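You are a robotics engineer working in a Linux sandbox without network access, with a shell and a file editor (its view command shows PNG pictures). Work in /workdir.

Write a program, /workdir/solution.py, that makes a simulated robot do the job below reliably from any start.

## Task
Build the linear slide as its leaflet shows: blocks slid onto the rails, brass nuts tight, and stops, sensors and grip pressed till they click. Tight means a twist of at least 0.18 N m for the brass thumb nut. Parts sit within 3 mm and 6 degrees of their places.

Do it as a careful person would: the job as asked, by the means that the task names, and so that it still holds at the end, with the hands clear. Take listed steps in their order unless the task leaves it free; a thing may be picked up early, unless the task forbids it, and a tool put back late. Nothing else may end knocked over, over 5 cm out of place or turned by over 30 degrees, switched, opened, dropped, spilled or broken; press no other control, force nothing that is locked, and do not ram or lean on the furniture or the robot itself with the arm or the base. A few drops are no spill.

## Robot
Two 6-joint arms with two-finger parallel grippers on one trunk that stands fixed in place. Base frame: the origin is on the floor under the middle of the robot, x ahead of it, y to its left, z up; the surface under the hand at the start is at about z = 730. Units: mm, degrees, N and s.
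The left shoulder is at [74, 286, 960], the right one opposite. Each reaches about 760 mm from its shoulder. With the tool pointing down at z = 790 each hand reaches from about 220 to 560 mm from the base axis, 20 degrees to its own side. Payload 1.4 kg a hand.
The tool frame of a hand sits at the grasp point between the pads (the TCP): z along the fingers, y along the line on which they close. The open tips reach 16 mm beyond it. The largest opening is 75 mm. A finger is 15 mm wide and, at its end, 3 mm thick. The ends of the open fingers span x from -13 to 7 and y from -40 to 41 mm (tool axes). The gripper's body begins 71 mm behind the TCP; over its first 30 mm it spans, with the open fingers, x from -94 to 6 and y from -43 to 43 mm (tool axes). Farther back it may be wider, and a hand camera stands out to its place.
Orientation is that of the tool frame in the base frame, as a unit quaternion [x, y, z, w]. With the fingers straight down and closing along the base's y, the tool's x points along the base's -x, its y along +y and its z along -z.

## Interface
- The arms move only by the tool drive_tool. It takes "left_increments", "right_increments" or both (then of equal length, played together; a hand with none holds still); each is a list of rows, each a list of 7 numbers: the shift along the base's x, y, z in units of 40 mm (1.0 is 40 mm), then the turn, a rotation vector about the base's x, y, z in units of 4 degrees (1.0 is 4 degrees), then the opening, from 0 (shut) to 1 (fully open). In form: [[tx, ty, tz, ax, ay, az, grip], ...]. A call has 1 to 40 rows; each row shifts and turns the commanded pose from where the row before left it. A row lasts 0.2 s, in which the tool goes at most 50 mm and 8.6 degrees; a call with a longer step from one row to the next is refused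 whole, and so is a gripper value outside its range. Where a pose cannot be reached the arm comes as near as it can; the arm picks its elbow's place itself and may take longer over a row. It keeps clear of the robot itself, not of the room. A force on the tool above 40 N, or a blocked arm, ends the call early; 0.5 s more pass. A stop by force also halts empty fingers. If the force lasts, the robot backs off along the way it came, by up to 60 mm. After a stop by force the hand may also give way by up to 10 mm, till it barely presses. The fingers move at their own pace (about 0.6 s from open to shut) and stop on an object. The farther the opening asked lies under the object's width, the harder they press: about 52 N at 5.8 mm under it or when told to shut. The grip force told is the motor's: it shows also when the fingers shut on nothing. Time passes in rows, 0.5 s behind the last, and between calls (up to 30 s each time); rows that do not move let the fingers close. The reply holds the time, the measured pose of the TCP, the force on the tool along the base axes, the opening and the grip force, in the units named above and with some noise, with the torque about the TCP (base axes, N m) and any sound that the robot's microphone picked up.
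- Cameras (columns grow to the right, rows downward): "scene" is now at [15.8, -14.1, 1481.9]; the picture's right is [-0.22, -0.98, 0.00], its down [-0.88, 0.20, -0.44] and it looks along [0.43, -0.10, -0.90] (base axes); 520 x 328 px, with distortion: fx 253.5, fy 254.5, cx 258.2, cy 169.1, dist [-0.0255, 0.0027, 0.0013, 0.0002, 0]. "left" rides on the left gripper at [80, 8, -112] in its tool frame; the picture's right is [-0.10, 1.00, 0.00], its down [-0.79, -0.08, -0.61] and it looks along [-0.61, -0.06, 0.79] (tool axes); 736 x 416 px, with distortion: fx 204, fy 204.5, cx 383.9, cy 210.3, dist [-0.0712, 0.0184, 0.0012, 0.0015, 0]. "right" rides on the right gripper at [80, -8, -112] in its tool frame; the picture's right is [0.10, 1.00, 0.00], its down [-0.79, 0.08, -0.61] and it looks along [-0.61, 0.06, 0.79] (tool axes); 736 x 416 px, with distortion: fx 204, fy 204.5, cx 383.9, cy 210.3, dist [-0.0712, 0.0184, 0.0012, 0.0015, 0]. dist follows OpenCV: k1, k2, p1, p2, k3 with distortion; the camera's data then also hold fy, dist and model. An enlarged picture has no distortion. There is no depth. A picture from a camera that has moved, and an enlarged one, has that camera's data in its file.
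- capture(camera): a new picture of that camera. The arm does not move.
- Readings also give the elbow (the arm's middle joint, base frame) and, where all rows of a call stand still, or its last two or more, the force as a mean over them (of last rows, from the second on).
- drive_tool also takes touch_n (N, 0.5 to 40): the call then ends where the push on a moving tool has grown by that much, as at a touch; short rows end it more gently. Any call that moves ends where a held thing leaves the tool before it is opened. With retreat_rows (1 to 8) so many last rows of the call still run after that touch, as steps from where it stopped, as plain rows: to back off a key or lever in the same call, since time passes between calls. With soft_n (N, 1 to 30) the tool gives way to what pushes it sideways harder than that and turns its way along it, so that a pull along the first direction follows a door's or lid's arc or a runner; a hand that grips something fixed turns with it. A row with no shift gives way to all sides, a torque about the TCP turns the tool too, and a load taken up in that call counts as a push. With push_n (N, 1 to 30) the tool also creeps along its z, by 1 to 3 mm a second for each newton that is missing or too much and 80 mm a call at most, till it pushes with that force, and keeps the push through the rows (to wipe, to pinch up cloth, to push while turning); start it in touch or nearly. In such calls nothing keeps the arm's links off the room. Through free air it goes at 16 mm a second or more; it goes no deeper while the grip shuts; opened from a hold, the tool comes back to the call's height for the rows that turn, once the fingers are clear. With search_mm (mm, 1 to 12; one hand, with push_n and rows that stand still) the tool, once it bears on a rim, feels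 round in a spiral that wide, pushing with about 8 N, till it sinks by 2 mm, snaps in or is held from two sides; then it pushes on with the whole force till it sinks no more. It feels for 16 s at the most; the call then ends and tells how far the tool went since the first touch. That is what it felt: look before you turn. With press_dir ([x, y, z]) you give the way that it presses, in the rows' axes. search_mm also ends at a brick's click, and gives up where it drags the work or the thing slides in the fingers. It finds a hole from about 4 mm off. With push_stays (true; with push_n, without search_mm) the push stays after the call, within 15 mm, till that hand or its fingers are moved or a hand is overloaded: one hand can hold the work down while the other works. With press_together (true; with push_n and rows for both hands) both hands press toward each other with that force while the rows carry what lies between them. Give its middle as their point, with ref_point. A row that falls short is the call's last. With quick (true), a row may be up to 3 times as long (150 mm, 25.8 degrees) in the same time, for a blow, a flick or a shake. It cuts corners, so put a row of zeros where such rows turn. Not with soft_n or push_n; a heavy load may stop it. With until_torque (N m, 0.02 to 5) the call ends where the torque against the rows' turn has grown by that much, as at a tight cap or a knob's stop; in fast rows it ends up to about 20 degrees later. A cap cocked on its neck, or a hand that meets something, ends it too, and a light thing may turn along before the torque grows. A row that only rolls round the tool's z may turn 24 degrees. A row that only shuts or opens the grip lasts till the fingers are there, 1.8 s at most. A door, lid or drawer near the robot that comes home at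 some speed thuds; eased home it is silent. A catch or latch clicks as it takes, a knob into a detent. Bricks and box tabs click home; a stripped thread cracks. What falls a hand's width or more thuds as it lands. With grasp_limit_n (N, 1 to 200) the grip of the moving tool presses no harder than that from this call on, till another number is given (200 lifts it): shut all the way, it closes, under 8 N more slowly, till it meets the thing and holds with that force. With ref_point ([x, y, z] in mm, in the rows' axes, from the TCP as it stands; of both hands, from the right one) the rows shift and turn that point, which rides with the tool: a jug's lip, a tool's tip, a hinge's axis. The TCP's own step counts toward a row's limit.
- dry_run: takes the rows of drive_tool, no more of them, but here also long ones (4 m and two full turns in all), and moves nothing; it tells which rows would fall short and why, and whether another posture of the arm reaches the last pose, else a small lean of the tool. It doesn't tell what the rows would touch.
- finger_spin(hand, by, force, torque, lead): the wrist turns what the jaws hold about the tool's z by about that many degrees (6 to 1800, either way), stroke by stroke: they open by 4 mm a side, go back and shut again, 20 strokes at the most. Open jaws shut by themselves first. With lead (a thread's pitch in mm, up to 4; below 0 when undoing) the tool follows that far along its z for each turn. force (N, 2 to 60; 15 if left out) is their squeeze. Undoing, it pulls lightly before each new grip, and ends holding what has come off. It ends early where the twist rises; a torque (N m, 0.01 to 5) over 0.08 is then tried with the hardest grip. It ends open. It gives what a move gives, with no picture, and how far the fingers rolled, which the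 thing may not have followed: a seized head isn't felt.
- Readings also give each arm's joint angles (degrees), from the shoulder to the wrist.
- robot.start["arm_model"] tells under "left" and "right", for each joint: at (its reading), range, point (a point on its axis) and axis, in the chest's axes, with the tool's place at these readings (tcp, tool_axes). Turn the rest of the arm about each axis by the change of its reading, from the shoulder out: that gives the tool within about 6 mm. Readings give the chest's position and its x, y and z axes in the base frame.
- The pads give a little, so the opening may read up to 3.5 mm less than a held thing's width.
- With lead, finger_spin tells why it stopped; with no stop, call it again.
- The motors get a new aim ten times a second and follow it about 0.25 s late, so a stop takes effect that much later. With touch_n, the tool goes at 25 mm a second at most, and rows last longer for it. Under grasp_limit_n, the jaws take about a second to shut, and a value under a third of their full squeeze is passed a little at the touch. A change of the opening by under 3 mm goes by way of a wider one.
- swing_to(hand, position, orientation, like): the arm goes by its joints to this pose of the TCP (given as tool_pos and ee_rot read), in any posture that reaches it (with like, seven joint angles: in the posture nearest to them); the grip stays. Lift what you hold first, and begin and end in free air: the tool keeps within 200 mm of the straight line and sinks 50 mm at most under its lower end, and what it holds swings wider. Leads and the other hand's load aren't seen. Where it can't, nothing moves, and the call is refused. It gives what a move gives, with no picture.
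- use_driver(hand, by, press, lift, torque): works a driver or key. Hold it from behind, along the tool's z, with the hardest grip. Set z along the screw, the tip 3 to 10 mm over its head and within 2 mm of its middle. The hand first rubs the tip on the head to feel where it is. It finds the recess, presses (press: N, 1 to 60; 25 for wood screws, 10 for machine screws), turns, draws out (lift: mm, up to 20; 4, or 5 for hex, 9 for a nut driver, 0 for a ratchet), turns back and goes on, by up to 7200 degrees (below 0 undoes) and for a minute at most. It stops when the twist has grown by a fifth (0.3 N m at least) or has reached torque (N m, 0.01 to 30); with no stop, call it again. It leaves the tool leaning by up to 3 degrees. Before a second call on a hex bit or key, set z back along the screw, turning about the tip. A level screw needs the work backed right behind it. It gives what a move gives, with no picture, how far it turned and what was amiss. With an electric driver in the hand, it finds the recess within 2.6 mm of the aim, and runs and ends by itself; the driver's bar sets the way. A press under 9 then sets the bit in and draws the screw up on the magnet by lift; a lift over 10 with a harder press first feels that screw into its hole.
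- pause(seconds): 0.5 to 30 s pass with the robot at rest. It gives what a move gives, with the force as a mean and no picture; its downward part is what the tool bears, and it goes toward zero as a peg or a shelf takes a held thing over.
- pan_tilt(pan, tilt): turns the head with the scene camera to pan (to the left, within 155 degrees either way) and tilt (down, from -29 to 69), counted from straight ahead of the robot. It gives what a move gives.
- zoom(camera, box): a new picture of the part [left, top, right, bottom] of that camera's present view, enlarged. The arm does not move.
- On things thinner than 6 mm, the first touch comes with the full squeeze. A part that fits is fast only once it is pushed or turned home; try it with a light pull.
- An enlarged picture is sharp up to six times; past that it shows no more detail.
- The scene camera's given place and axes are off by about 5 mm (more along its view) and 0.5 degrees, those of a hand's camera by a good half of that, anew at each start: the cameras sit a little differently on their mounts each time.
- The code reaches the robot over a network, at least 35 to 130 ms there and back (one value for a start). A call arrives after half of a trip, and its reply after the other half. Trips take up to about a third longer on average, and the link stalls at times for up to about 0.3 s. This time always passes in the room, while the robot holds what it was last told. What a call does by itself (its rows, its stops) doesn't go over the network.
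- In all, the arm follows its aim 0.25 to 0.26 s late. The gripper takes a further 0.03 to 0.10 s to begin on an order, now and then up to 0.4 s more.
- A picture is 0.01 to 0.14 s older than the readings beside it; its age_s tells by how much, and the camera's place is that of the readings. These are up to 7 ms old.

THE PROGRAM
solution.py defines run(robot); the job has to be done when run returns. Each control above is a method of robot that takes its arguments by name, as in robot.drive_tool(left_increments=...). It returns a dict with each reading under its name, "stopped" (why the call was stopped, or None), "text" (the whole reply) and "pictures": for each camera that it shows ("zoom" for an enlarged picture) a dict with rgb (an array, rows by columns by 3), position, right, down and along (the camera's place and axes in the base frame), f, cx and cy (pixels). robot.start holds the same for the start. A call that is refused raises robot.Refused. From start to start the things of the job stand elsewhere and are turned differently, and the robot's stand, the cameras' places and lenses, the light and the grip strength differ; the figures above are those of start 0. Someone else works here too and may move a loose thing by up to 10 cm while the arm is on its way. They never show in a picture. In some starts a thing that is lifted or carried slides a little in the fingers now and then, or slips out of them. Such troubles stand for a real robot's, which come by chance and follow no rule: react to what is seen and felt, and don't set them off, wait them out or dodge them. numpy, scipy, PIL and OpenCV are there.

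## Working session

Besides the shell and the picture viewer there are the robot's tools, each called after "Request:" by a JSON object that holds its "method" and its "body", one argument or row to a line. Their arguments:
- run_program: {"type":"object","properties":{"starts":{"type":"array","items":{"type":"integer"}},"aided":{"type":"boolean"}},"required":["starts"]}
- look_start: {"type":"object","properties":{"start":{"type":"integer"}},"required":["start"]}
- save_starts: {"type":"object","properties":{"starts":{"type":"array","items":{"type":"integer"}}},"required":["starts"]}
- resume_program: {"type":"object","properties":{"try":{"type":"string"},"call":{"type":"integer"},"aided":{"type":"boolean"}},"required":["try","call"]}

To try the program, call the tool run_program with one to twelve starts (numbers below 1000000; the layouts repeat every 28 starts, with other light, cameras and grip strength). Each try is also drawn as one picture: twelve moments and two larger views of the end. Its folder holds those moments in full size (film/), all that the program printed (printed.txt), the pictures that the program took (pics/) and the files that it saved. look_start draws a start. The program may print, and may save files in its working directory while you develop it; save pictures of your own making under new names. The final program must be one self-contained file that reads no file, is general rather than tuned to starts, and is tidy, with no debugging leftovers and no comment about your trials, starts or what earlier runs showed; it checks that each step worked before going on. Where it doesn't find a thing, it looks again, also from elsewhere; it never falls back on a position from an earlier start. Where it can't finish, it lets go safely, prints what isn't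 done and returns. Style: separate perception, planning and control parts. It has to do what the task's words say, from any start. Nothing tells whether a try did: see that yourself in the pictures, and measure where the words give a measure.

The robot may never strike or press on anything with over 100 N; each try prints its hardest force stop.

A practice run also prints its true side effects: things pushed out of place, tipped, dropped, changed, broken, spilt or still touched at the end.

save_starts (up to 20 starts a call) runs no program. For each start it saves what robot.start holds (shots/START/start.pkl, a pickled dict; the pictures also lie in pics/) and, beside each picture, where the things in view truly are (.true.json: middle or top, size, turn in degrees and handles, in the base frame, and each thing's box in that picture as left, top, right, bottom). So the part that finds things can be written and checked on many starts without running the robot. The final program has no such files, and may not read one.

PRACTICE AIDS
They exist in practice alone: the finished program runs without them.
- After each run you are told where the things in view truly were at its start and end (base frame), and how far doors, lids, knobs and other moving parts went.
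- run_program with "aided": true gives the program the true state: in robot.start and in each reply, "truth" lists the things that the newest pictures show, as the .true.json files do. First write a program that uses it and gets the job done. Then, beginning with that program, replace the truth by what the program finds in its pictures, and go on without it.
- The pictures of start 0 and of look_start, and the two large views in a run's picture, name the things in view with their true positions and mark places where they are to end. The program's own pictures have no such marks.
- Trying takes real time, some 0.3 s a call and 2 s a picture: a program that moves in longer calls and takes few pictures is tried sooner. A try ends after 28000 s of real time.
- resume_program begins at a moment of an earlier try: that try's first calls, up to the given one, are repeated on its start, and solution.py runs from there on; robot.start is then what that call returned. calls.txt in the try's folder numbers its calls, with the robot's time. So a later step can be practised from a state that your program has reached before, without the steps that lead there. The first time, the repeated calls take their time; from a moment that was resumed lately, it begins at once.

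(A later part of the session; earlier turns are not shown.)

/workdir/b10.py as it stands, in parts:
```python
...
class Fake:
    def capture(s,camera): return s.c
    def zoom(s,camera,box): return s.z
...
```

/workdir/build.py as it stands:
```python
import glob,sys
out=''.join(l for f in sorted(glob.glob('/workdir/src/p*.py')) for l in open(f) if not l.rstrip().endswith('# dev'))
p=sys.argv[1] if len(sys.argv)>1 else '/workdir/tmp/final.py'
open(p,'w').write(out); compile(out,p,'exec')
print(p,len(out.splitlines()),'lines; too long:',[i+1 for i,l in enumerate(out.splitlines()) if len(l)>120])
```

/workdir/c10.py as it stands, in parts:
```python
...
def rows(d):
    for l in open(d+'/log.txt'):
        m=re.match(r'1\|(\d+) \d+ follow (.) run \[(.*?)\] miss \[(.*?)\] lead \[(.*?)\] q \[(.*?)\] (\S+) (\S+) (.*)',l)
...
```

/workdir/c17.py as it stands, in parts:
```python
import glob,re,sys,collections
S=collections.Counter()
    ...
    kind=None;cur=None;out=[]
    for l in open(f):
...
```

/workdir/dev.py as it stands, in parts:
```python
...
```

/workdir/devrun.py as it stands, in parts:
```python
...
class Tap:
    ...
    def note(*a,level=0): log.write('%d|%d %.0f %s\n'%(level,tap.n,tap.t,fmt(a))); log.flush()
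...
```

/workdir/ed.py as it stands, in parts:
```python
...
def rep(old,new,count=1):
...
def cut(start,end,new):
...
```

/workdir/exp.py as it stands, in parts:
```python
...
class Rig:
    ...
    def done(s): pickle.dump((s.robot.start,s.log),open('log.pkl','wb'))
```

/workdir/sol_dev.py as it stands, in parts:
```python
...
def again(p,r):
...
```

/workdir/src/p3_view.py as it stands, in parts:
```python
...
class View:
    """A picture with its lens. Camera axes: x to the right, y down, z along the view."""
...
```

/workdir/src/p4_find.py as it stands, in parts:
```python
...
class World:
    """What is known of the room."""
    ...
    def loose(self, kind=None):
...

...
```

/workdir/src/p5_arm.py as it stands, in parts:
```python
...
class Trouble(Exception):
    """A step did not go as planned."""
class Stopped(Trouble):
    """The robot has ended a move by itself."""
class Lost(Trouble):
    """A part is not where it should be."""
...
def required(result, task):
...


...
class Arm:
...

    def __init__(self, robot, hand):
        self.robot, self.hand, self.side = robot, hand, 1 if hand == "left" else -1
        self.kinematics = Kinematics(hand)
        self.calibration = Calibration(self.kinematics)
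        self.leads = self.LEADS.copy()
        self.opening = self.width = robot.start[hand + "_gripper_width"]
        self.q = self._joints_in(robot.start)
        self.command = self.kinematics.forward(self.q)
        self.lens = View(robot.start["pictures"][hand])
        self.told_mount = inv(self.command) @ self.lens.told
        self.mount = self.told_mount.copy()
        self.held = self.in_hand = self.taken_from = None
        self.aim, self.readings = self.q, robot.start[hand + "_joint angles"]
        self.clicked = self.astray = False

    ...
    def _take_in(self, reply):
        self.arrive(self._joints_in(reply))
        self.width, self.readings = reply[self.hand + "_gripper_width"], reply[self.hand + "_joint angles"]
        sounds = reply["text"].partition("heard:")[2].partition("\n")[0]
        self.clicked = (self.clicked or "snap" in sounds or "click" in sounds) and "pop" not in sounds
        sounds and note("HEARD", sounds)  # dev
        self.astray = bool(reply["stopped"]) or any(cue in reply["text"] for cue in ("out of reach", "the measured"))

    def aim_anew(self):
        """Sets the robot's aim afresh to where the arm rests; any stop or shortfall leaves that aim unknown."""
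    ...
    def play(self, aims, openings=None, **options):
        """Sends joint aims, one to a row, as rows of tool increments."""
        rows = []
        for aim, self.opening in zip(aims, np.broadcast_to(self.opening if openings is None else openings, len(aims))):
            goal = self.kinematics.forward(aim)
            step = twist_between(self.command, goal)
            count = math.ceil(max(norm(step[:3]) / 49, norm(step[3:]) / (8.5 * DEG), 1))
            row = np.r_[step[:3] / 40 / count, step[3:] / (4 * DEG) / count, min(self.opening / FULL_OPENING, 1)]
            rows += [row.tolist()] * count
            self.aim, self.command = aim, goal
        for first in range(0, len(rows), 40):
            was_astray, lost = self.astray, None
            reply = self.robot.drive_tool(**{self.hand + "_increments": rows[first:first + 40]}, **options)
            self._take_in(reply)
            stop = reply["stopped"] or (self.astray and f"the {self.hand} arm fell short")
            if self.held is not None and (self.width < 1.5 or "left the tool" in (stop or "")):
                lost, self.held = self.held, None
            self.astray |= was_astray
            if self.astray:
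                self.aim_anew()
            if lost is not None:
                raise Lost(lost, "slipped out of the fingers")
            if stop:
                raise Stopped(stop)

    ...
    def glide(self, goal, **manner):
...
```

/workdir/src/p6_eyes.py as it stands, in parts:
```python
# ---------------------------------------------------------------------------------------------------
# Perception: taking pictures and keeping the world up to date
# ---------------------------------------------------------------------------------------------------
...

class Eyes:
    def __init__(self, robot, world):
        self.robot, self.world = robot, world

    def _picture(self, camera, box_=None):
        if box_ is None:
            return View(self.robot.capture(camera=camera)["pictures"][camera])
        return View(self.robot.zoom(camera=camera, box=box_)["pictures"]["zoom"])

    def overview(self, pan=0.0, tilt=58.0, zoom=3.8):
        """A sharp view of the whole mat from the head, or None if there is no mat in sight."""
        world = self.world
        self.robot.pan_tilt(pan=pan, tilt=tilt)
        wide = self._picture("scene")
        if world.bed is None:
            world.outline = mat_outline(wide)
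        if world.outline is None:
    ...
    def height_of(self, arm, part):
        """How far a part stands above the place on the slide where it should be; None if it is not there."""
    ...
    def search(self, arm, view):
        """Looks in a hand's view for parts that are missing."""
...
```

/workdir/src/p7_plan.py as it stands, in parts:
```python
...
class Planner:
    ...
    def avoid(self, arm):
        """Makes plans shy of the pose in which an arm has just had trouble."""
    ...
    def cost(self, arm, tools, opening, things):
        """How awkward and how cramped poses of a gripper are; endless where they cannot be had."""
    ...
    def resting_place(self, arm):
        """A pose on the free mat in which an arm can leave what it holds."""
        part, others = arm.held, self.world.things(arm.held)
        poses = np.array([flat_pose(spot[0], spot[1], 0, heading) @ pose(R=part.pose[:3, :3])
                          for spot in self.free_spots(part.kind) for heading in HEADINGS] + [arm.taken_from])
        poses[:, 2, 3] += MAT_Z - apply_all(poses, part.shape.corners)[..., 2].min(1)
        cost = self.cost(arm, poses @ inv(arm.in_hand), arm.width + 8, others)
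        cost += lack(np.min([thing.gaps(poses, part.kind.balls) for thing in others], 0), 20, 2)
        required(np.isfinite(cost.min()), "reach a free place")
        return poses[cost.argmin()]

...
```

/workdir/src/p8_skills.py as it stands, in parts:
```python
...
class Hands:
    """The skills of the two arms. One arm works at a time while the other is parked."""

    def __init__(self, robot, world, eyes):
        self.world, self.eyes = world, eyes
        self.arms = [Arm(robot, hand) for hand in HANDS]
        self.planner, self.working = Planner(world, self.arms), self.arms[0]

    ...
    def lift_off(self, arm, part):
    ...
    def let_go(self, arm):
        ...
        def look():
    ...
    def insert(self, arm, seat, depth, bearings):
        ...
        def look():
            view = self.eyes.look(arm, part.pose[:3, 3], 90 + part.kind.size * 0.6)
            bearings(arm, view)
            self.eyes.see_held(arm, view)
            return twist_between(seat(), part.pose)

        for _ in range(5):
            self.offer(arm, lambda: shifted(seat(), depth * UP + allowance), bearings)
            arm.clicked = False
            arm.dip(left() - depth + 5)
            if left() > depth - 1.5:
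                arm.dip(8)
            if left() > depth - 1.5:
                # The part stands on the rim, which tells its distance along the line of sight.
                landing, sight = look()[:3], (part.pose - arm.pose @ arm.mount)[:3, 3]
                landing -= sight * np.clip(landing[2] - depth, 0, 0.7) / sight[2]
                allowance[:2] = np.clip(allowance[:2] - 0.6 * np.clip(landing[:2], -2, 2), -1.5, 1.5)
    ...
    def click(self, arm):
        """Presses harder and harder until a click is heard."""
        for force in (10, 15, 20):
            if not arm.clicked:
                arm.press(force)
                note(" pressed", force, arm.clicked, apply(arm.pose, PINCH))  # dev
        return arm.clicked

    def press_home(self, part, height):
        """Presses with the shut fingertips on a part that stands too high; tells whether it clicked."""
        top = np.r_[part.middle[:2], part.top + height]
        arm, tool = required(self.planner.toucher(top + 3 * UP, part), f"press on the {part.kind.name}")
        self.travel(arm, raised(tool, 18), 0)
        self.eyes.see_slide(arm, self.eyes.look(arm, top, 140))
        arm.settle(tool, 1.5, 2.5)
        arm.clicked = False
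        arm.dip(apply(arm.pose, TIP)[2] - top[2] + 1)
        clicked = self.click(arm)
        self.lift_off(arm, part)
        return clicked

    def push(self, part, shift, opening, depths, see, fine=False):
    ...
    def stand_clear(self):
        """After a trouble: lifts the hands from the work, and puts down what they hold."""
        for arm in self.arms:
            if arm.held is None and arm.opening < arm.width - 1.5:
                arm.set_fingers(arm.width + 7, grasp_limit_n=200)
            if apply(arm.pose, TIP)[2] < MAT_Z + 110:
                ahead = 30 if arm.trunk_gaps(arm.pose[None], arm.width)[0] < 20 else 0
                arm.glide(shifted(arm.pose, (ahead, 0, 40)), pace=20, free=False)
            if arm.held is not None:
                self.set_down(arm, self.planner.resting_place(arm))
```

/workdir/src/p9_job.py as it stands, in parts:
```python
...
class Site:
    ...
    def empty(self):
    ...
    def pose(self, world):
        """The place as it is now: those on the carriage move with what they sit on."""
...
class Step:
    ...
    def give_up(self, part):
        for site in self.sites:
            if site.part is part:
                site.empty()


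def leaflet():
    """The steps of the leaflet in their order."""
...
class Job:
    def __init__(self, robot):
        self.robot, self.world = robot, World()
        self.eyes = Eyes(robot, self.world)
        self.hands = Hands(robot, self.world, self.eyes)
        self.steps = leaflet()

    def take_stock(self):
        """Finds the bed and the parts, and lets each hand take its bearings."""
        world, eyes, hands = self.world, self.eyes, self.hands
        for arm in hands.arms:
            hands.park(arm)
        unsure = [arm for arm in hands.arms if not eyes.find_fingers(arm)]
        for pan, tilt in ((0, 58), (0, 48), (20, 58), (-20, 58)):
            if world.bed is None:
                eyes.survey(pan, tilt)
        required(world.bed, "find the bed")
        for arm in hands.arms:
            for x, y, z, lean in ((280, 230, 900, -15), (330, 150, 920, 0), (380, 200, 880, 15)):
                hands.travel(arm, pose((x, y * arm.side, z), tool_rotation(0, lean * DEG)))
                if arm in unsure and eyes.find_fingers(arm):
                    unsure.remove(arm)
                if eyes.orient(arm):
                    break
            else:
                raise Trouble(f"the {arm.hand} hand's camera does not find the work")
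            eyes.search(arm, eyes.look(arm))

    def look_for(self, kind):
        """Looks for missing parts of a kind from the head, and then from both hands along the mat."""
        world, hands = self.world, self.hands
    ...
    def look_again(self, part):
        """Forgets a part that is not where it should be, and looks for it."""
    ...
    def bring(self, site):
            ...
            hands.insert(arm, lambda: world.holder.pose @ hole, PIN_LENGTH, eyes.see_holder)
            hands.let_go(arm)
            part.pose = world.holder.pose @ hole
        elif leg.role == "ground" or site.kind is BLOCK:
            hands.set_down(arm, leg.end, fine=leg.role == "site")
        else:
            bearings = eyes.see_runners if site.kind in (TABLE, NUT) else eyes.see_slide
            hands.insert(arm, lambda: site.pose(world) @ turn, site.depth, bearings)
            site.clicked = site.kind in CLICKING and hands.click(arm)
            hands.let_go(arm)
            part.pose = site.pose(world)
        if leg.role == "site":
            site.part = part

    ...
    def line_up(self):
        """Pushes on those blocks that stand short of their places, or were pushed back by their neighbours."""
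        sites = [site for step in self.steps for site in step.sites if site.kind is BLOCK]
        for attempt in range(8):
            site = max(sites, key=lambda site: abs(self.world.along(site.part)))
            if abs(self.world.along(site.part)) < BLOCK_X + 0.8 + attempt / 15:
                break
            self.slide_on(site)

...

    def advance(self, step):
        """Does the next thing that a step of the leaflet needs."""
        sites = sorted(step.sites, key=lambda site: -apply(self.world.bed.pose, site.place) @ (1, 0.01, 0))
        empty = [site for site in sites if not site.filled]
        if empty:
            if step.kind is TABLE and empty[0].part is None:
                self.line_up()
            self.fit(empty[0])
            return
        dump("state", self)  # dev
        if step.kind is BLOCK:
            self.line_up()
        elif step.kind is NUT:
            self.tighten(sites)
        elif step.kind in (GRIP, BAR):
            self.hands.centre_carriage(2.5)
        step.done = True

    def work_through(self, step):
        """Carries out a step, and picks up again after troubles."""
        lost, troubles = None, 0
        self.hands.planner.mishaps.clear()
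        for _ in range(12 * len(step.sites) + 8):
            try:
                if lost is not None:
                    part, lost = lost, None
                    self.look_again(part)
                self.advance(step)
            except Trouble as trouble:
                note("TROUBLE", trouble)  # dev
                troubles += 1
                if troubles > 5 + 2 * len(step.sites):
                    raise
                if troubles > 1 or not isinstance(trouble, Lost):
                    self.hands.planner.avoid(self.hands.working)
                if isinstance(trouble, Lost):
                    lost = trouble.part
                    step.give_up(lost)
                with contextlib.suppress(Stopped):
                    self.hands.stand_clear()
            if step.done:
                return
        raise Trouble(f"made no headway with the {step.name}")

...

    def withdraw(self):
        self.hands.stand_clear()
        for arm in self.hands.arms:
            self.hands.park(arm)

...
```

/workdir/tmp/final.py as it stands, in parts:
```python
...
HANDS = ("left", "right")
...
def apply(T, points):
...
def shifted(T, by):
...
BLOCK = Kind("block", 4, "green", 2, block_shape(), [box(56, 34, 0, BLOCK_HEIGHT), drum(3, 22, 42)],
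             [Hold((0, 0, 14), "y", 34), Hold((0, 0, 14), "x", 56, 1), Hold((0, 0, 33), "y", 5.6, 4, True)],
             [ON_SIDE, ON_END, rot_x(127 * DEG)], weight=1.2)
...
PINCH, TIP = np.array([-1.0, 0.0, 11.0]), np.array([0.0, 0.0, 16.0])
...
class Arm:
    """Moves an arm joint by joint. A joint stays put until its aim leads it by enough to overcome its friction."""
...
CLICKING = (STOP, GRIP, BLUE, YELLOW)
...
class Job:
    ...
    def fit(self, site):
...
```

```bash
cd /workdir && cat > tmp/e.py <<'E'
from ed import *
rep('''class Eyes:
    def __init__(self, robot, world):
        self.robot, self.world = robot, world

    def _picture(self, camera, box_=None):
        if box_ is None:
            return View(self.robot.capture(camera=camera)["pictures"][camera])
        return View(self.robot.zoom(camera=camera, box=box_)["pictures"]["zoom"])
''','''class Ears:
    """Counts the catches that have clicked home and have not popped open again."""

    def __init__(self):
        self.clicks = self.before = 0

    def listen(self, reply):
        sounds = reply["text"].partition("heard:")[2].partition("\\n")[0]
        self.clicks += sounds.count("snap") + sounds.count("click") - sounds.count("pop")
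        sounds and note("HEARD", sounds)  # dev

    def await_click(self):
        self.before = self.clicks

    @property
    def clicked(self):
        return self.clicks > self.before


class Eyes:
    def __init__(self, robot, world, ears):
        self.robot, self.world, self.ears = robot, world, ears

    def _picture(self, camera, box_=None):
        reply = self.robot.capture(camera=camera) if box_ is None else self.robot.zoom(camera=camera, box=box_)
        self.ears.listen(reply)
        return View(reply["pictures"][camera if box_ is None else "zoom"])
''')
rep("# Perception: taking pictures and keeping the world up to date","# Perception: looking, listening and keeping the world up to date")
rep('''    def __init__(self, robot, hand):
        self.robot, self.hand, self.side = robot, hand, 1 if hand == "left" else -1''','''    def __init__(self, robot, hand, ears):
        self.robot, self.hand, self.ears, self.side = robot, hand, ears, 1 if hand == "left" else -1''')
rep("self.clicked = self.astray = False","self.astray = False")
cut('''        sounds = reply["text"].partition("heard:")[2].partition("\\n")[0]
        self.clicked =''',"        self.astray = bool(","        self.ears.listen(reply)\n")
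rep('''            reply = self.robot.drive_tool(**{self.hand + "_increments": rows[first:first + 40]}, **options)
''','''            try:
                reply = self.robot.drive_tool(**{self.hand + "_increments": rows[first:first + 40]}, **options)
            except self.robot.Refused as refusal:
                self.astray = True
                self.aim_anew()
                raise Stopped(str(refusal)) from refusal
''')
rep('''    def __init__(self, robot, world, eyes):
        self.world, self.eyes = world, eyes
        self.arms = [Arm(robot, hand) for hand in HANDS]''','''    def __init__(self, robot, world, eyes, ears):
        self.world, self.eyes, self.ears = world, eyes, ears
        self.arms = [Arm(robot, hand, ears) for hand in HANDS]''')
rep("arm.clicked = False","self.ears.await_click()",2)
rep('''                note(" pressed", force, arm.clicked, apply(arm.pose, PINCH))  # dev
        return arm.clicked
''','''                note(" pressed", force, arm.clicked, apply(arm.pose, PINCH))  # dev
''')
rep("arm.clicked","self.ears.clicked",4)
rep('''        clicked = self.click(arm)
        self.lift_off(arm, part)
        return clicked
''','''        self.click(arm)
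        self.lift_off(arm, part)
        return self.ears.clicked
''')
rep('''            site.clicked = site.kind in CLICKING and hands.click(arm)
            hands.let_go(arm)
            part.pose = site.pose(world)
''','''            if site.kind in CLICKING:
                hands.click(arm)
            hands.let_go(arm)
            part.pose, site.clicked = site.pose(world), self.ears.clicked
''')
rep('''        self.robot, self.world = robot, World()
        self.eyes = Eyes(robot, self.world)
        self.hands = Hands(robot, self.world, self.eyes)
        self.steps = leaflet()
''','''        self.robot, self.world, self.ears = robot, World(), Ears()
        self.eyes = Eyes(robot, self.world, self.ears)
        self.hands = Hands(robot, self.world, self.eyes, self.ears)
        self.steps = leaflet()
        self.sites = [site for step in self.steps for site in step.sites]
''')
rep("sites = [site for step in self.steps for site in step.sites if site.kind is BLOCK]","sites = [site for site in self.sites if site.kind is BLOCK]")
rep('''            if site.part is part:
                site.empty()
''','''            if site.part is part:
                site.empty()
                self.done = False
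''')
rep('''            eyes.search(arm, eyes.look(arm))

    def look_for''','''            eyes.search(arm, eyes.look(arm))
        return True

    def look_for''')
rep('''    def advance(self, step):
        """Does the next thing that a step of the leaflet needs."""''','''    def secure(self):
        """Presses the parts that have clicked home again, if one of them was heard to pop loose."""
        sites = [site for site in self.sites if site.clicked]
        for site in reversed(sites):
            if self.ears.clicks < len(sites):
                self.hands.press_home(site.part, 0)
                if self.eyes.height_of(self.hands.working, site.part) is None:
                    raise Lost(site.part, "has come off")
        self.ears.clicks = len(sites)

    def advance(self, step):
        """Does the next thing that a step of the leaflet needs; tells whether the step is done."""''')
rep('''            self.fit(empty[0])
            return
''','''            self.fit(empty[0])
            return False
''')
cut("        step.done = True\n","    def withdraw(self):",'''        self.secure()
        step.done = True
        return True

    def persist(self, action, patience):
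        """Repeats an action until it tells that it is done, and picks up again after so many troubles."""
        lost, troubles, upset = [], 0, False
        self.hands.planner.mishaps.clear()
        for _ in range(4 * patience):
            try:
                if upset:
                    self.hands.stand_clear()
                    upset = False
                while lost:
                    self.look_again(lost.pop())
                if action():
                    return
            except Trouble as trouble:
                note("TROUBLE", trouble)  # dev
                troubles, upset = troubles + 1, True
                if troubles > patience:
                    raise
                if troubles > 1 or not isinstance(trouble, Lost):
                    self.hands.planner.avoid(self.hands.working)
                if isinstance(trouble, Lost) and trouble.part not in lost:
                    lost.append(trouble.part)
                    for step in self.steps:
                        step.give_up(trouble.part)
        raise Trouble("made no headway")

    def build(self):
        if self.world.bed is None:  # dev
            pass  # dev
        else: self.take_stock = lambda: self.__dict__.pop("take_stock")  # dev
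        self.persist(self.take_stock, 3)
        for step in self.steps * 2:
            if not step.done:
                self.persist(functools.partial(self.advance, step), 6 + 2 * len(step.sites))

''')
rep('''                arm.glide(shifted(arm.pose, (ahead, 0, 40)), pace=20, free=False)
''','''                with contextlib.suppress(Stopped):
                    arm.glide(shifted(arm.pose, (ahead, 0, 40)), pace=20, free=False)
''')
rep('''        required(np.isfinite(cost.min()), "reach a free place")
        return poses[cost.argmin()]''','''        return poses[cost.argmin() if np.isfinite(cost.min()) else -1]''')
rep('''"""A pose on the free mat in which an arm can leave what it holds."""''','''"""A pose on the free mat in which an arm can leave what it holds, or else the one that it was taken from."""''')
E
PYTHONPATH=. python tmp/e.py; python build.py; OMP_NUM_THREADS=1 python c4.py 2 | cut -c1-200; rm -f tmp/resume.txt
```

```text
/workdir/tmp/final.py 2705 lines; too long: [354, 1518, 2244, 2572]
Traceback (most recent call last):
  File "/workdir/c4.py", line 43, in <module>
    for i in map(int,sys.argv[1:]): print(i,*sim(mk(i)))
                                             ~~~^^^^^^^
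  File "/workdir/c4.py", line 39, in sim
    if s.kind is GRIP: txt+=str([(lambda r:r and "%s%.0f"%(r[0].hand[0],-math.asin(r[1][2,0])/DEG))(P.toucher(apply(n.pose,(0,0,29))-w.bed.pose[:3,0]*np.sign(w.along(n))*20,None,yaw_of(w.bed.pose)+np.array(SIGNS)*math.pi/2)) for n in w.fitted(STOP)])
                                                                                                    ~~~~~~~~~^^^^^^^^^^^^^^^^^^^^^^^^^^^^^^^^^^^^^^^^^^^^^^^^^^^^^^^^^^^^^^^^^^^^^^^^^^^^^^^^^^^^^^^^^^^^^^^^^^^^^^^^^^^^^^^^^^
  File "/workdir/src/p7_plan.py", line 244, in toucher
    return self.best_pose(tools, opening, self.world.things(without))
           ~~~~~~~~~~~~~~^^^^^^^^^^^^^^^^^^^^^^^^^^^^^^^^^^^^^^^^^^^^
  File "/workdir/src/p7_plan.py", line 198, in best_pose
    costs = np.array([self.cost(arm, tools, opening, things) for arm in self.arms]) + extra
                      ~~~~~~~~~^^^^^^^^^^^^^^^^^^^^^^^^^^^^^
  File "/workdir/src/p7_plan.py", line 111, in cost
    cost, balls = self.effort(arm, tools), gripper_balls(round(opening))
                                                         ~~~~~^^^^^^^^^
TypeError: type numpy.ndarray doesn't define __round__ method
```

```bash
cd /workdir && sed -i 's|if s.kind is GRIP: txt+=.*|if s.kind is GRIP: txt+=str((lambda r:r and "[%s%.0f]"%(r[0].hand[0],-math.asin(r[1][2,0])/DEG))(P.toucher(p.middle,p,34)))|' c4.py && cat > tmp/e.py <<'E'
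from ed import *
rep("site.pose(world), self.ears.clicked","site.pose(world), site.kind in CLICKING and self.ears.clicked")
rep("""        for step in self.steps * 2:
""","""        # The second round makes up for parts that have come off again.
        for step in self.steps * 2:
""")
E
PYTHONPATH=. python tmp/e.py; OMP_NUM_THREADS=1 python c4.py 11 | cut -c300-700
```

```text
u:l1/20 sca:l4/-5 2.8
```

Request:
{"method": "run_program", "body": {
  "starts": [10,2,8,9,11,14,17,19]
}}

```text
start 10: the program ran to its end; ended at 3470 s after 2094 calls; force stops 0; side effects: none; picture: runs/030_start10/film.png
truly, at the start (base frame, mm): slide bed middle [405.0, 28.0, 742.0], turned -90.0 degrees; slide rail middle [277.0, 4.0, 737.0], turned -96.0 degrees; slide rail middle [215.0, 52.0, 737.0], turned -101.0 degrees; runner block middle [635.0, -312.0, 751.0], turned 41.0 degrees; runner block middle [247.0, -258.0, 751.0], turned 112.0 degrees; runner block middle [398.0, -236.0, 751.0], turned -92.0 degrees; runner block middle [265.0, -181.0, 751.0], turned 1.0 degrees; slide table middle [316.0, 350.0, 748.0], turned 61.0 degrees; white scale bar middle [307.0, 234.0, 737.0], turned 8.0 degrees; brass thumb nut middle [532.0, -184.0, 737.0], turned -72.0 degrees; red end stop middle [479.0, -243.0, 749.0], turned 177.0 degrees; brass thumb nut middle [193.0, -91.0, 737.0], turned 56.0 degrees; red end stop middle [549.0, -106.0, 749.0], turned -65.0 degrees; brass thumb nut middle [528.0, -295.0, 737.0], turned 157.0 degrees; red end stop middle [422.0, -339.0, 749.0], turned 178.0 degrees; brass thumb nut middle [463.0, -173.0, 737.0], turned 131.0 degrees
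truly, at the end (base frame, mm): slide bed middle [405.0, 28.0, 742.0], turned -90.0 degrees; slide rail middle [441.0, 28.0, 751.0], turned -90.0 degrees; slide rail middle [369.0, 29.0, 751.0], turned -90.0 degrees; runner block middle [441.0, 59.0, 767.0], turned 89.0 degrees; runner block middle [369.0, 58.0, 767.0], turned 89.0 degrees; runner block middle [441.0, 1.0, 767.0], turned -91.0 degrees; runner block middle [369.0, 2.0, 767.0], turned 89.0 degrees; slide table middle [406.0, 29.0, 786.0], turned 90.0 degrees; white scale bar middle [307.0, 234.0, 737.0], turned 8.0 degrees; brass thumb nut middle [369.0, 58.0, 783.0], turned 80.0 degrees; red end stop middle [369.0, 114.0, 755.0], turned -139.0 degrees; brass thumb nut middle [368.0, 2.0, 783.0], turned -18.0 degrees; red end stop middle [369.0, -58.0, 755.0], turned -92.0 degrees; brass thumb nut middle [441.0, 59.0, 783.0], turned -124.0 degrees; red end stop middle [441.0, -58.0, 755.0], turned -153.0 degrees; brass thumb nut middle [441.0, 1.0, 783.0], turned -136.0 degrees
Stopped: could not tighten the nut
Not done: nuts, grip, sensors, scale bar
calls 2094 sim 3469 real 3474

start 2: the program ran to its end; ended at 2139 s after 1238 calls; force stops 0; side effects: none; picture: runs/030_start2/film.png
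truly, at the start (base frame, mm): slide bed middle [455.0, -22.0, 742.0], turned -90.0 degrees; slide rail middle [299.0, 40.0, 737.0], turned -86.0 degrees; slide rail middle [254.0, 23.0, 737.0], turned -94.0 degrees; runner block middle [582.0, -175.0, 751.0], turned 94.0 degrees; runner block middle [534.0, -275.0, 751.0], turned -10.0 degrees; runner block middle [651.0, -352.0, 751.0], turned 141.0 degrees; runner block middle [446.0, -349.0, 751.0], turned -95.0 degrees; slide table middle [477.0, 258.0, 748.0], turned -175.0 degrees; white scale bar middle [346.0, 261.0, 737.0], turned -88.0 degrees; brass thumb nut middle [233.0, -147.0, 737.0], turned -141.0 degrees; red end stop middle [606.0, -112.0, 749.0], turned -149.0 degrees; brass thumb nut middle [433.0, -288.0, 737.0], turned -101.0 degrees; red end stop middle [305.0, -167.0, 749.0], turned 138.0 degrees; brass thumb nut middle [316.0, -353.0, 737.0], turned -174.0 degrees; red end stop middle [283.0, -230.0, 749.0], turned -145.0 degrees; brass thumb nut middle [525.0, -378.0, 737.0], turned -163.0 degrees
truly, at the end (base frame, mm): slide bed middle [455.0, -22.0, 742.0], turned -90.0 degrees; slide rail middle [419.0, -22.0, 751.0], turned -90.0 degrees; slide rail middle [491.0, -22.0, 751.0], turned -90.0 degrees; runner block middle [419.0, -52.0, 767.0], turned 89.0 degrees; runner block middle [491.0, -51.0, 767.0], turned 90.0 degrees; runner block middle [419.0, 7.0, 767.0], turned -91.0 degrees; runner block middle [491.0, 6.0, 767.0], turned 89.0 degrees; slide table middle [456.0, -23.0, 786.0], turned 90.0 degrees; white scale bar middle [383.0, -22.0, 751.0], turned -90.0 degrees; brass thumb nut middle [491.0, 6.0, 783.0], turned -70.0 degrees; red end stop middle [419.0,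 -108.0, 755.0], turned -104.0 degrees; brass thumb nut middle [491.0, -51.0, 783.0], turned -112.0 degrees; red end stop middle [491.0, 64.0, 755.0], turned 167.0 degrees; brass thumb nut middle [419.0, 7.0, 783.0], turned -174.0 degrees; red end stop middle [419.0, 64.0, 755.0], turned -145.0 degrees; brass thumb nut middle [419.0, -52.0, 783.0], turned -169.0 degrees
/workdir/src/p4_find.py:141: RuntimeWarning: divide by zero encountered in divide
  total += image * share[..., None] * np.median(coarse[share > 0] / (image[share > 0] + 0.5))
The slide is built.
calls 1238 sim 2139 real 2011

start 8: the program ran to its end; ended at 2094 s after 1277 calls; force stops 0; side effects: none; picture: runs/030_start8/film.png
truly, at the start (base frame, mm): slide bed middle [405.0, -72.0, 742.0], turned -90.0 degrees; slide rail middle [267.0, -35.0, 737.0], turned -96.0 degrees; slide rail middle [202.0, -23.0, 737.0], turned 100.0 degrees; runner block middle [474.0, -295.0, 751.0], turned -102.0 degrees; runner block middle [479.0, -378.0, 751.0], turned 130.0 degrees; runner block middle [401.0, -323.0, 751.0], turned -77.0 degrees; runner block middle [558.0, -368.0, 751.0], turned -19.0 degrees; slide table middle [494.0, 270.0, 748.0], turned -82.0 degrees; white scale bar middle [284.0, 287.0, 737.0], turned 25.0 degrees; brass thumb nut middle [189.0, -293.0, 737.0], turned 55.0 degrees; red end stop middle [267.0, -186.0, 749.0], turned -89.0 degrees; brass thumb nut middle [234.0, -410.0, 737.0], turned 75.0 degrees; red end stop middle [631.0, -352.0, 749.0], turned 36.0 degrees; brass thumb nut middle [402.0, -400.0, 737.0], turned 61.0 degrees; red end stop middle [223.0, -348.0, 749.0], turned 70.0 degrees; brass thumb nut middle [223.0, -184.0,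 737.0], turned -102.0 degrees
truly, at the end (base frame, mm): slide bed middle [405.0, -72.0, 742.0], turned -90.0 degrees; slide rail middle [441.0, -72.0, 751.0], turned -90.0 degrees; slide rail middle [369.0, -72.0, 751.0], turned 90.0 degrees; runner block middle [370.0, -102.0, 767.0], turned -90.0 degrees; runner block middle [442.0, -99.0, 767.0], turned -90.0 degrees; runner block middle [369.0, -44.0, 767.0], turned 89.0 degrees; runner block middle [441.0, -43.0, 767.0], turned 89.0 degrees; slide table middle [405.0, -73.0, 786.0], turned -89.0 degrees; white scale bar middle [332.0, -72.0, 751.0], turned -90.0 degrees; brass thumb nut middle [370.0, -102.0, 783.0], turned 8.0 degrees; red end stop middle [441.0, 14.0, 755.0], turned -119.0 degrees; brass thumb nut middle [442.0, -99.0, 783.0], turned -171.0 degrees; red end stop middle [369.0, -158.0, 755.0], turned 50.0 degrees; brass thumb nut middle [441.0, -43.0, 783.0], turned 79.0 degrees; red end stop middle [369.0, 14.0, 755.0], turned 115.0 degrees; brass thumb nut middle [369.0, -44.0, 783.0], turned 3.0 degrees
The slide is built.
calls 1277 sim 2094 real 1915

start 9: the program ran to its end; ended at 2940 s after 1940 calls; force stops 0; side effects: none; picture: runs/030_start9/film.png
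truly, at the start (base frame, mm): slide bed middle [455.0, -22.0, 742.0], turned -90.0 degrees; slide rail middle [333.0, -54.0, 737.0], turned -85.0 degrees; slide rail middle [256.0, -11.0, 737.0], turned 70.0 degrees; runner block middle [241.0, -176.0, 751.0], turned 176.0 degrees; runner block middle [522.0, -307.0, 751.0], turned 25.0 degrees; runner block middle [444.0, -237.0, 751.0], turned 89.0 degrees; runner block middle [465.0, -383.0, 751.0], turned 90.0 degrees; slide table middle [524.0, 323.0, 748.0], turned -136.0 degrees; white scale bar middle [336.0, 253.0, 737.0], turned 50.0 degrees; brass thumb nut middle [223.0, -243.0, 737.0], turned -26.0 degrees; brass thumb nut middle [274.0, -273.0, 737.0], turned 83.0 degrees; red end stop middle [293.0, -274.0, 742.0], turned -36.0 degrees; brass thumb nut middle [297.0, -341.0, 737.0], turned -11.0 degrees; red end stop middle [346.0, -370.0, 749.0], turned -122.0 degrees; brass thumb nut middle [231.0, -356.0, 737.0], turned -113.0 degrees; red end stop middle [643.0, -271.0, 749.0], turned -44.0 degrees
truly, at the end (base frame, mm): slide bed middle [455.0, -22.0, 742.0], turned -90.0 degrees; slide rail middle [419.0, -22.0, 751.0], turned -90.0 degrees; slide rail middle [491.0, -22.0, 751.0], turned 90.0 degrees; runner block middle [419.0, -50.0, 767.0], turned -91.0 degrees; runner block middle [491.0, 8.0, 767.0], turned 90.0 degrees; runner block middle [419.0, 7.0, 767.0], turned 89.0 degrees; runner block middle [491.0, -51.0, 767.0], turned -90.0 degrees; slide table middle [454.0, -21.0, 786.0], turned -90.0 degrees; white scale bar middle [336.0, 253.0, 737.0], turned 50.0 degrees; brass thumb nut middle [419.0, -50.0, 783.0], turned 153.0 degrees; red end stop middle [491.0, -108.0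, 755.0], turned 17.0 degrees; brass thumb nut middle [491.0, -51.0, 783.0], turned 27.0 degrees; red end stop middle [419.0, -108.0, 755.0], turned 32.0 degrees; brass thumb nut middle [491.0, 8.0, 783.0], turned 102.0 degrees; red end stop middle [491.0, 64.0, 755.0], turned -62.0 degrees; brass thumb nut middle [419.0, 7.0, 783.0], turned 68.0 degrees
Stopped: the grip does not go in
Not done: grip, sensors, scale bar
calls 1940 sim 2940 real 2894

start 11: the program ran to its end; ended at 2036 s after 1171 calls; force stops 0; side effects: none; picture: runs/030_start11/film.png
truly, at the start (base frame, mm): slide bed middle [505.0, 128.0, 742.0], turned -90.0 degrees; slide rail middle [380.0, 111.0, 737.0], turned -96.0 degrees; slide rail middle [317.0, 136.0, 737.0], turned -91.0 degrees; runner block middle [713.0, -144.0, 751.0], turned -11.0 degrees; runner block middle [541.0, -281.0, 751.0], turned -46.0 degrees; runner block middle [365.0, -137.0, 751.0], turned 87.0 degrees; runner block middle [693.0, -264.0, 751.0], turned -132.0 degrees; slide table middle [684.0, 468.0, 748.0], turned 24.0 degrees; white scale bar middle [342.0, 535.0, 737.0], turned 171.0 degrees; brass thumb nut middle [289.0, -147.0, 737.0], turned -67.0 degrees; red end stop middle [268.0, 51.0, 749.0], turned 21.0 degrees; brass thumb nut middle [330.0, 4.0, 737.0], turned -90.0 degrees; red end stop middle [602.0, -122.0, 749.0], turned -118.0 degrees; brass thumb nut middle [279.0, -36.0, 737.0], turned -47.0 degrees; red end stop middle [597.0, -177.0, 749.0], turned -94.0 degrees; brass thumb nut middle [485.0, -154.0, 737.0], turned 123.0 degrees
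truly, at the end (base frame, mm): slide bed middle [505.0, 128.0, 742.0], turned -90.0 degrees; slide rail middle [469.0, 128.0, 751.0], turned -90.0 degrees; slide rail middle [541.0, 128.0, 751.0], turned -90.0 degrees; runner block middle [470.0, 158.0, 767.0], turned -90.0 degrees; runner block middle [541.0, 97.0, 767.0], turned 90.0 degrees; runner block middle [541.0, 154.0, 767.0], turned 89.0 degrees; runner block middle [469.0, 100.0, 767.0], turned -90.0 degrees; slide table middle [505.0, 128.0, 786.0], turned -92.0 degrees; white scale bar middle [433.0, 128.0, 751.0], turned -90.0 degrees; brass thumb nut middle [541.0, 154.0, 783.0], turned 2.0 degrees; red end stop middle [541.0, 42.0, 755.0], turned 37.0 degrees; brass thumb nut middle [541.0, 97.0, 783.0], turned -48.0 degrees; red end stop middle [469.0, 214.0, 755.0], turned -87.0 degrees; brass thumb nut middle [469.0, 100.0, 783.0], turned 66.0 degrees; red end stop middle [469.0, 42.0, 755.0], turned -47.0 degrees; brass thumb nut middle [470.0, 158.0, 783.0], turned 169.0 degrees
The slide is built.
calls 1171 sim 2036 real 1953

start 14: the program ran to its end; ended at 2241 s after 1398 calls; force stops 0; side effects: none; picture: runs/030_start14/film.png
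truly, at the start (base frame, mm): slide bed middle [505.0, 28.0, 742.0], turned -90.0 degrees; slide rail middle [388.0, 47.0, 737.0], turned -88.0 degrees; slide rail middle [286.0, 11.0, 737.0], turned -86.0 degrees; runner block middle [603.0, -365.0, 751.0], turned -173.0 degrees; runner block middle [574.0, -232.0, 751.0], turned 141.0 degrees; runner block middle [500.0, -323.0, 751.0], turned 58.0 degrees; slide table middle [558.0, 381.0, 748.0], turned 139.0 degrees; white scale bar middle [353.0, 391.0, 737.0], turned -66.0 degrees; brass thumb nut middle [358.0, -212.0, 737.0], turned 167.0 degrees; red end stop middle [290.0, -173.0, 749.0], turned 63.0 degrees; brass thumb nut middle [273.0, -297.0, 737.0], turned 82.0 degrees; red end stop middle [552.0, -195.0, 742.0], turned -43.0 degrees; brass thumb nut middle [379.0, -280.0, 737.0], turned 91.0 degrees; red end stop middle [310.0, -245.0, 749.0], turned 93.0 degrees; brass thumb nut middle [323.0, -330.0, 737.0], turned -31.0 degrees; red end stop middle [346.0, -82.0, 749.0], turned -164.0 degrees
truly, at the end (base frame, mm): slide bed middle [505.0, 28.0, 742.0], turned -90.0 degrees; slide rail middle [469.0, 28.0, 751.0], turned -90.0 degrees; slide rail middle [541.0, 28.0, 751.0], turned -90.0 degrees; runner block middle [542.0, 1.0, 767.0], turned -90.0 degrees; runner block middle [469.0, 55.0, 767.0], turned -90.0 degrees; runner block middle [470.0, -2.0, 767.0], turned 91.0 degrees; runner block middle [541.0, 58.0, 767.0], turned 89.0 degrees; slide table middle [505.0, 28.0, 786.0], turned 91.0 degrees; white scale bar middle [433.0, 28.0, 751.0], turned -90.0 degrees; brass thumb nut middle [541.0, 58.0, 783.0], turned -144.0 degrees; red end stop middle [541.0, -58.0, 755.0],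 turned 63.0 degrees; brass thumb nut middle [542.0, 1.0, 783.0], turned 130.0 degrees; red end stop middle [469.0, -58.0, 755.0], turned 49.0 degrees; brass thumb nut middle [469.0, 55.0, 783.0], turned -176.0 degrees; red end stop middle [469.0, 114.0, 755.0], turned 93.0 degrees; brass thumb nut middle [470.0, -2.0, 783.0], turned 28.0 degrees
The slide is built.
calls 1398 sim 2241 real 2243

start 17: the program ran to its end; ended at 2282 s after 1313 calls; force stops 0; side effects: none; picture: runs/030_start17/film.png
truly, at the start (base frame, mm): slide bed middle [505.0, -22.0, 742.0], turned -90.0 degrees; slide rail middle [357.0, -28.0, 737.0], turned -86.0 degrees; slide rail middle [286.0, -59.0, 737.0], turned -80.0 degrees; runner block middle [599.0, -268.0, 751.0], turned -152.0 degrees; runner block middle [573.0, -335.0, 751.0], turned -1.0 degrees; runner block middle [504.0, -256.0, 751.0], turned -121.0 degrees; runner block middle [499.0, -366.0, 751.0], turned 95.0 degrees; slide table middle [624.0, 306.0, 748.0], turned 104.0 degrees; white scale bar middle [397.0, 198.0, 737.0], turned 16.0 degrees; brass thumb nut middle [731.0, -291.0, 737.0], turned 106.0 degrees; red end stop middle [298.0, -345.0, 749.0], turned 142.0 degrees; brass thumb nut middle [352.0, -283.0, 737.0], turned 119.0 degrees; red end stop middle [367.0, -350.0, 749.0], turned -116.0 degrees; brass thumb nut middle [333.0, -203.0, 737.0], turned 103.0 degrees; red end stop middle [750.0, -345.0, 749.0], turned -5.0 degrees; brass thumb nut middle [288.0, -282.0, 737.0], turned -119.0 degrees
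truly, at the end (base frame, mm): slide bed middle [505.0, -22.0, 742.0], turned -90.0 degrees; slide rail middle [541.0, -22.0, 751.0], turned -90.0 degrees; slide rail middle [469.0, -22.0, 751.0], turned -90.0 degrees; runner block middle [469.0, 6.0, 767.0], turned -91.0 degrees; runner block middle [541.0, -50.0, 767.0], turned 89.0 degrees; runner block middle [541.0, 8.0, 767.0], turned -91.0 degrees; runner block middle [469.0, -50.0, 767.0], turned -91.0 degrees; slide table middle [505.0, -22.0, 786.0], turned 91.0 degrees; white scale bar middle [433.0, -22.0, 751.0], turned -90.0 degrees; brass thumb nut middle [469.0, -50.0, 783.0], turned 159.0 degrees; red end stop middle [469.0, 64.0, 755.0], turned -114.0 degrees; brass thumb nut middle [541.0, -50.0, 783.0], turned 155.0 degrees; red end stop middle [541.0, -108.0, 755.0], turned -87.0 degrees; brass thumb nut middle [541.0, 8.0, 783.0], turned 137.0 degrees; red end stop middle [469.0, -108.0, 755.0], turned 39.0 degrees; brass thumb nut middle [469.0, 6.0, 783.0], turned -167.0 degrees
The slide is built.
calls 1313 sim 2282 real 2027

start 19: the program ran to its end; ended at 2407 s after 1524 calls; force stops 0; side effects: none; picture: runs/030_start19/film.png
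truly, at the start (base frame, mm): slide bed middle [505.0, -22.0, 742.0], turned -90.0 degrees; slide rail middle [390.0, -18.0, 737.0], turned -90.0 degrees; slide rail middle [336.0, 3.0, 737.0], turned -91.0 degrees; runner block middle [572.0, -333.0, 751.0], turned -177.0 degrees; runner block middle [767.0, -321.0, 751.0], turned 121.0 degrees; runner block middle [510.0, -254.0, 751.0], turned -87.0 degrees; runner block middle [301.0, -396.0, 751.0], turned -154.0 degrees; slide table middle [563.0, 236.0, 748.0], turned -160.0 degrees; white scale bar middle [378.0, 288.0, 737.0], turned -20.0 degrees; brass thumb nut middle [371.0, -213.0, 737.0], turned 122.0 degrees; red end stop middle [629.0, -151.0, 749.0], turned -105.0 degrees; brass thumb nut middle [380.0, -366.0, 737.0], turned -97.0 degrees; red end stop middle [497.0, -361.0, 749.0], turned 140.0 degrees; brass thumb nut middle [320.0, -294.0, 737.0], turned -96.0 degrees; red end stop middle [659.0, -357.0, 749.0], turned -84.0 degrees; brass thumb nut middle [296.0, -182.0, 737.0], turned -101.0 degrees
truly, at the end (base frame, mm): slide bed middle [505.0, -22.0, 742.0], turned -90.0 degrees; slide rail middle [469.0, -22.0, 751.0], turned -90.0 degrees; slide rail middle [541.0, -22.0, 751.0], turned -90.0 degrees; runner block middle [541.0, -51.0, 767.0], turned -90.0 degrees; runner block middle [470.0, -50.0, 767.0], turned 89.0 degrees; runner block middle [541.0, 5.0, 767.0], turned -91.0 degrees; runner block middle [470.0, 6.0, 767.0], turned -91.0 degrees; slide table middle [506.0, -23.0, 786.0], turned 90.0 degrees; white scale bar middle [433.0, -22.0, 751.0], turned -90.0 degrees; brass thumb nut middle [541.0, 5.0, 783.0], turned 175.0 degrees; red end stop middle [469.0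, -108.0, 755.0], turned -109.0 degrees; brass thumb nut middle [541.0, -51.0, 783.0], turned -23.0 degrees; red end stop middle [541.0, -108.0, 755.0], turned -174.0 degrees; brass thumb nut middle [470.0, -50.0, 783.0], turned -32.0 degrees; red end stop middle [541.0, 64.0, 755.0], turned -23.0 degrees; brass thumb nut middle [470.0, 6.0, 783.0], turned -76.0 degrees
The slide is built.
calls 1524 sim 2407 real 2263
```

```bash
cd /workdir; python c17.py 030; for s in 10 2 8 9 11 14 17 19; do echo -n "== $s: "; ./L 030_start$s 0 9999 'TROUBLE|RAKE|pop' | cut -d' ' -f1,4- | cut -c1-60 | uniq -f1 -c | awk '{$1=$1};1' | tr '\n' ';'; echo; done; cat N
```

```text
== 10: 1 230 the block slipped out of the fingers;2 294 the block is not where it was seen;1 853 could not bring the left hand to its place;1 962 the nut slipped out of the fingers;13 1119 could not tighten the nut;
== 2: 1 209 the block slipped out of the fingers;
== 8: 2 129 the block is not where it was seen;2 869 the nut is not where it was seen;3 1098 the grip is not where it was seen;
== 9: 3 1105 the grip is not where it was seen;6 1282 the grip does not go in;
== 11: 1 933 stopped in row 16 (left hand): the held thing left the t;1 1022 the grip is not where it was seen;
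== 14: 1 295 the block is not where it was seen;1 900 the nut is not where it was seen;
== 17: 1 233 the block is not where it was seen;1 1037 could not run the nut down;
== 19: 1 108 the block slipped out of the fingers;1 294 the block does not run onto its rail;1 369 the block did not go where it was pushed;1 649 the stop is not where it was seen;1 732 the right arm fell short;1 1325 stopped in row 14 (right hand): the held thing left the;1 1488 pop;
#!/bin/bash
# N run : nut summary
./L $1 0 9000 'strokes|gap|turned|square|SITE (nut|grip|blue|yel)' | awk '{k=$3; if(k=="strokes"){printf "\n%s S %s %.0f/%.0f:",$1,substr($4,1,1),$5,$7} else if(k=="gap"){printf " g%s",$4} else if(k=="turned"){printf " %s:%s",$4,substr($6,2)} else if(k=="square"){s=$4 $5 $6 $7; split(s,a,/[][,]/); if(p!="square"){printf "\n%s sq",$1;c=0}; if(c++%4==0)printf " %s:%s%s%s%s",$1,a[2],a[3],a[4],a[5]} else {printf "\n%s %s",$1,$4}; p=k}' | sed 's/np.float64//g'; echoTraceback (most recent call last):
  File "/workdir/c17.py", line 18, in <module>
    out.append('%s%d/%d%s'%(kind[0],k,cur,'' if ok else 'X'))
                                    ^
NameError: name 'k' is not defined. Did you mean: 'ok'?
```

```bash
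cd /workdir && ./L 030_start9 1000 9999 'SITE grip|LEG grip|TROUBLE|landed| in |search' | head -24 | cut -c1-170
```

```text
1100 1939 SITE grip [0. 0. 61.5]
1100 1939 LEG grip(389,388,742|180,180|0.68) left ground cost 14.4 hold [0. 0. 13.] y head -45 -90 lean -30 50 [280. -227.2 745.16]
1105 1950 TROUBLE the grip is not where it was seen
1107 1952 search left []
1119 1957 SITE grip [0. 0. 61.5]
1119 1957 LEG grip(388,388,742|-180,180|0.68) left ground cost 14.4 hold [0. 0. 13.] y head -45 -90 lean -30 50 [280. -227.2 745.16]
1122 1965 TROUBLE the grip is not where it was seen
1124 1967 search left []
1136 1972 SITE grip [0. 0. 61.5]
1136 1972 LEG grip(388,388,742|-180,180|0.67) left ground cost 14.4 hold [0. 0. 13.] y head 75 -90 lean -30 50 [280. -227.2 745.16]
1139 1980 TROUBLE the grip is not where it was seen
1141 1982 search left []
1153 1986 SITE grip [0. 0. 61.5]
1153 1986 LEG grip(388,388,742|-180,180|0.67) left ground cost 14.5 hold [0. 0. 13.] y head 30 60 lean 50 -35 [406.48 231.22 744.0]
1182 2029 SITE grip [0. 0. 61.5]
1182 2029 LEG grip(400,220,742|-30,90|0.67) left site cost 5.3 hold [0. 0. 13.] y head -120 -45 lean -25 65 [449.56 -14.19 791.5]
1204 2061 landed [6.79 -6.95 13.1] [-1.2 1.2 0.]
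1211 2068 in [1.58 -1.48 13.7] [-0.7 -0.1 0.1]
1221 2079 landed [5.82 -6.71 13.1] [-1.5 1.5 0.]
1228 2087 in [1.52 -1.57 13.8] [-0.7 -0.2 -0.0]
1238 2098 landed [5.48 -5.01 13.2] [-1.5 1.5 0.]
1245 2105 in [1.24 -1.7 13.75] [-1.0 -0.2 -0.2]
1258 2119 landed [6.13 -6.33 13.0] [-1.5 1.5 0.]
1265 2127 in [1.25 -1.01 13.8] [-0.8 0.0 -0.0]
```

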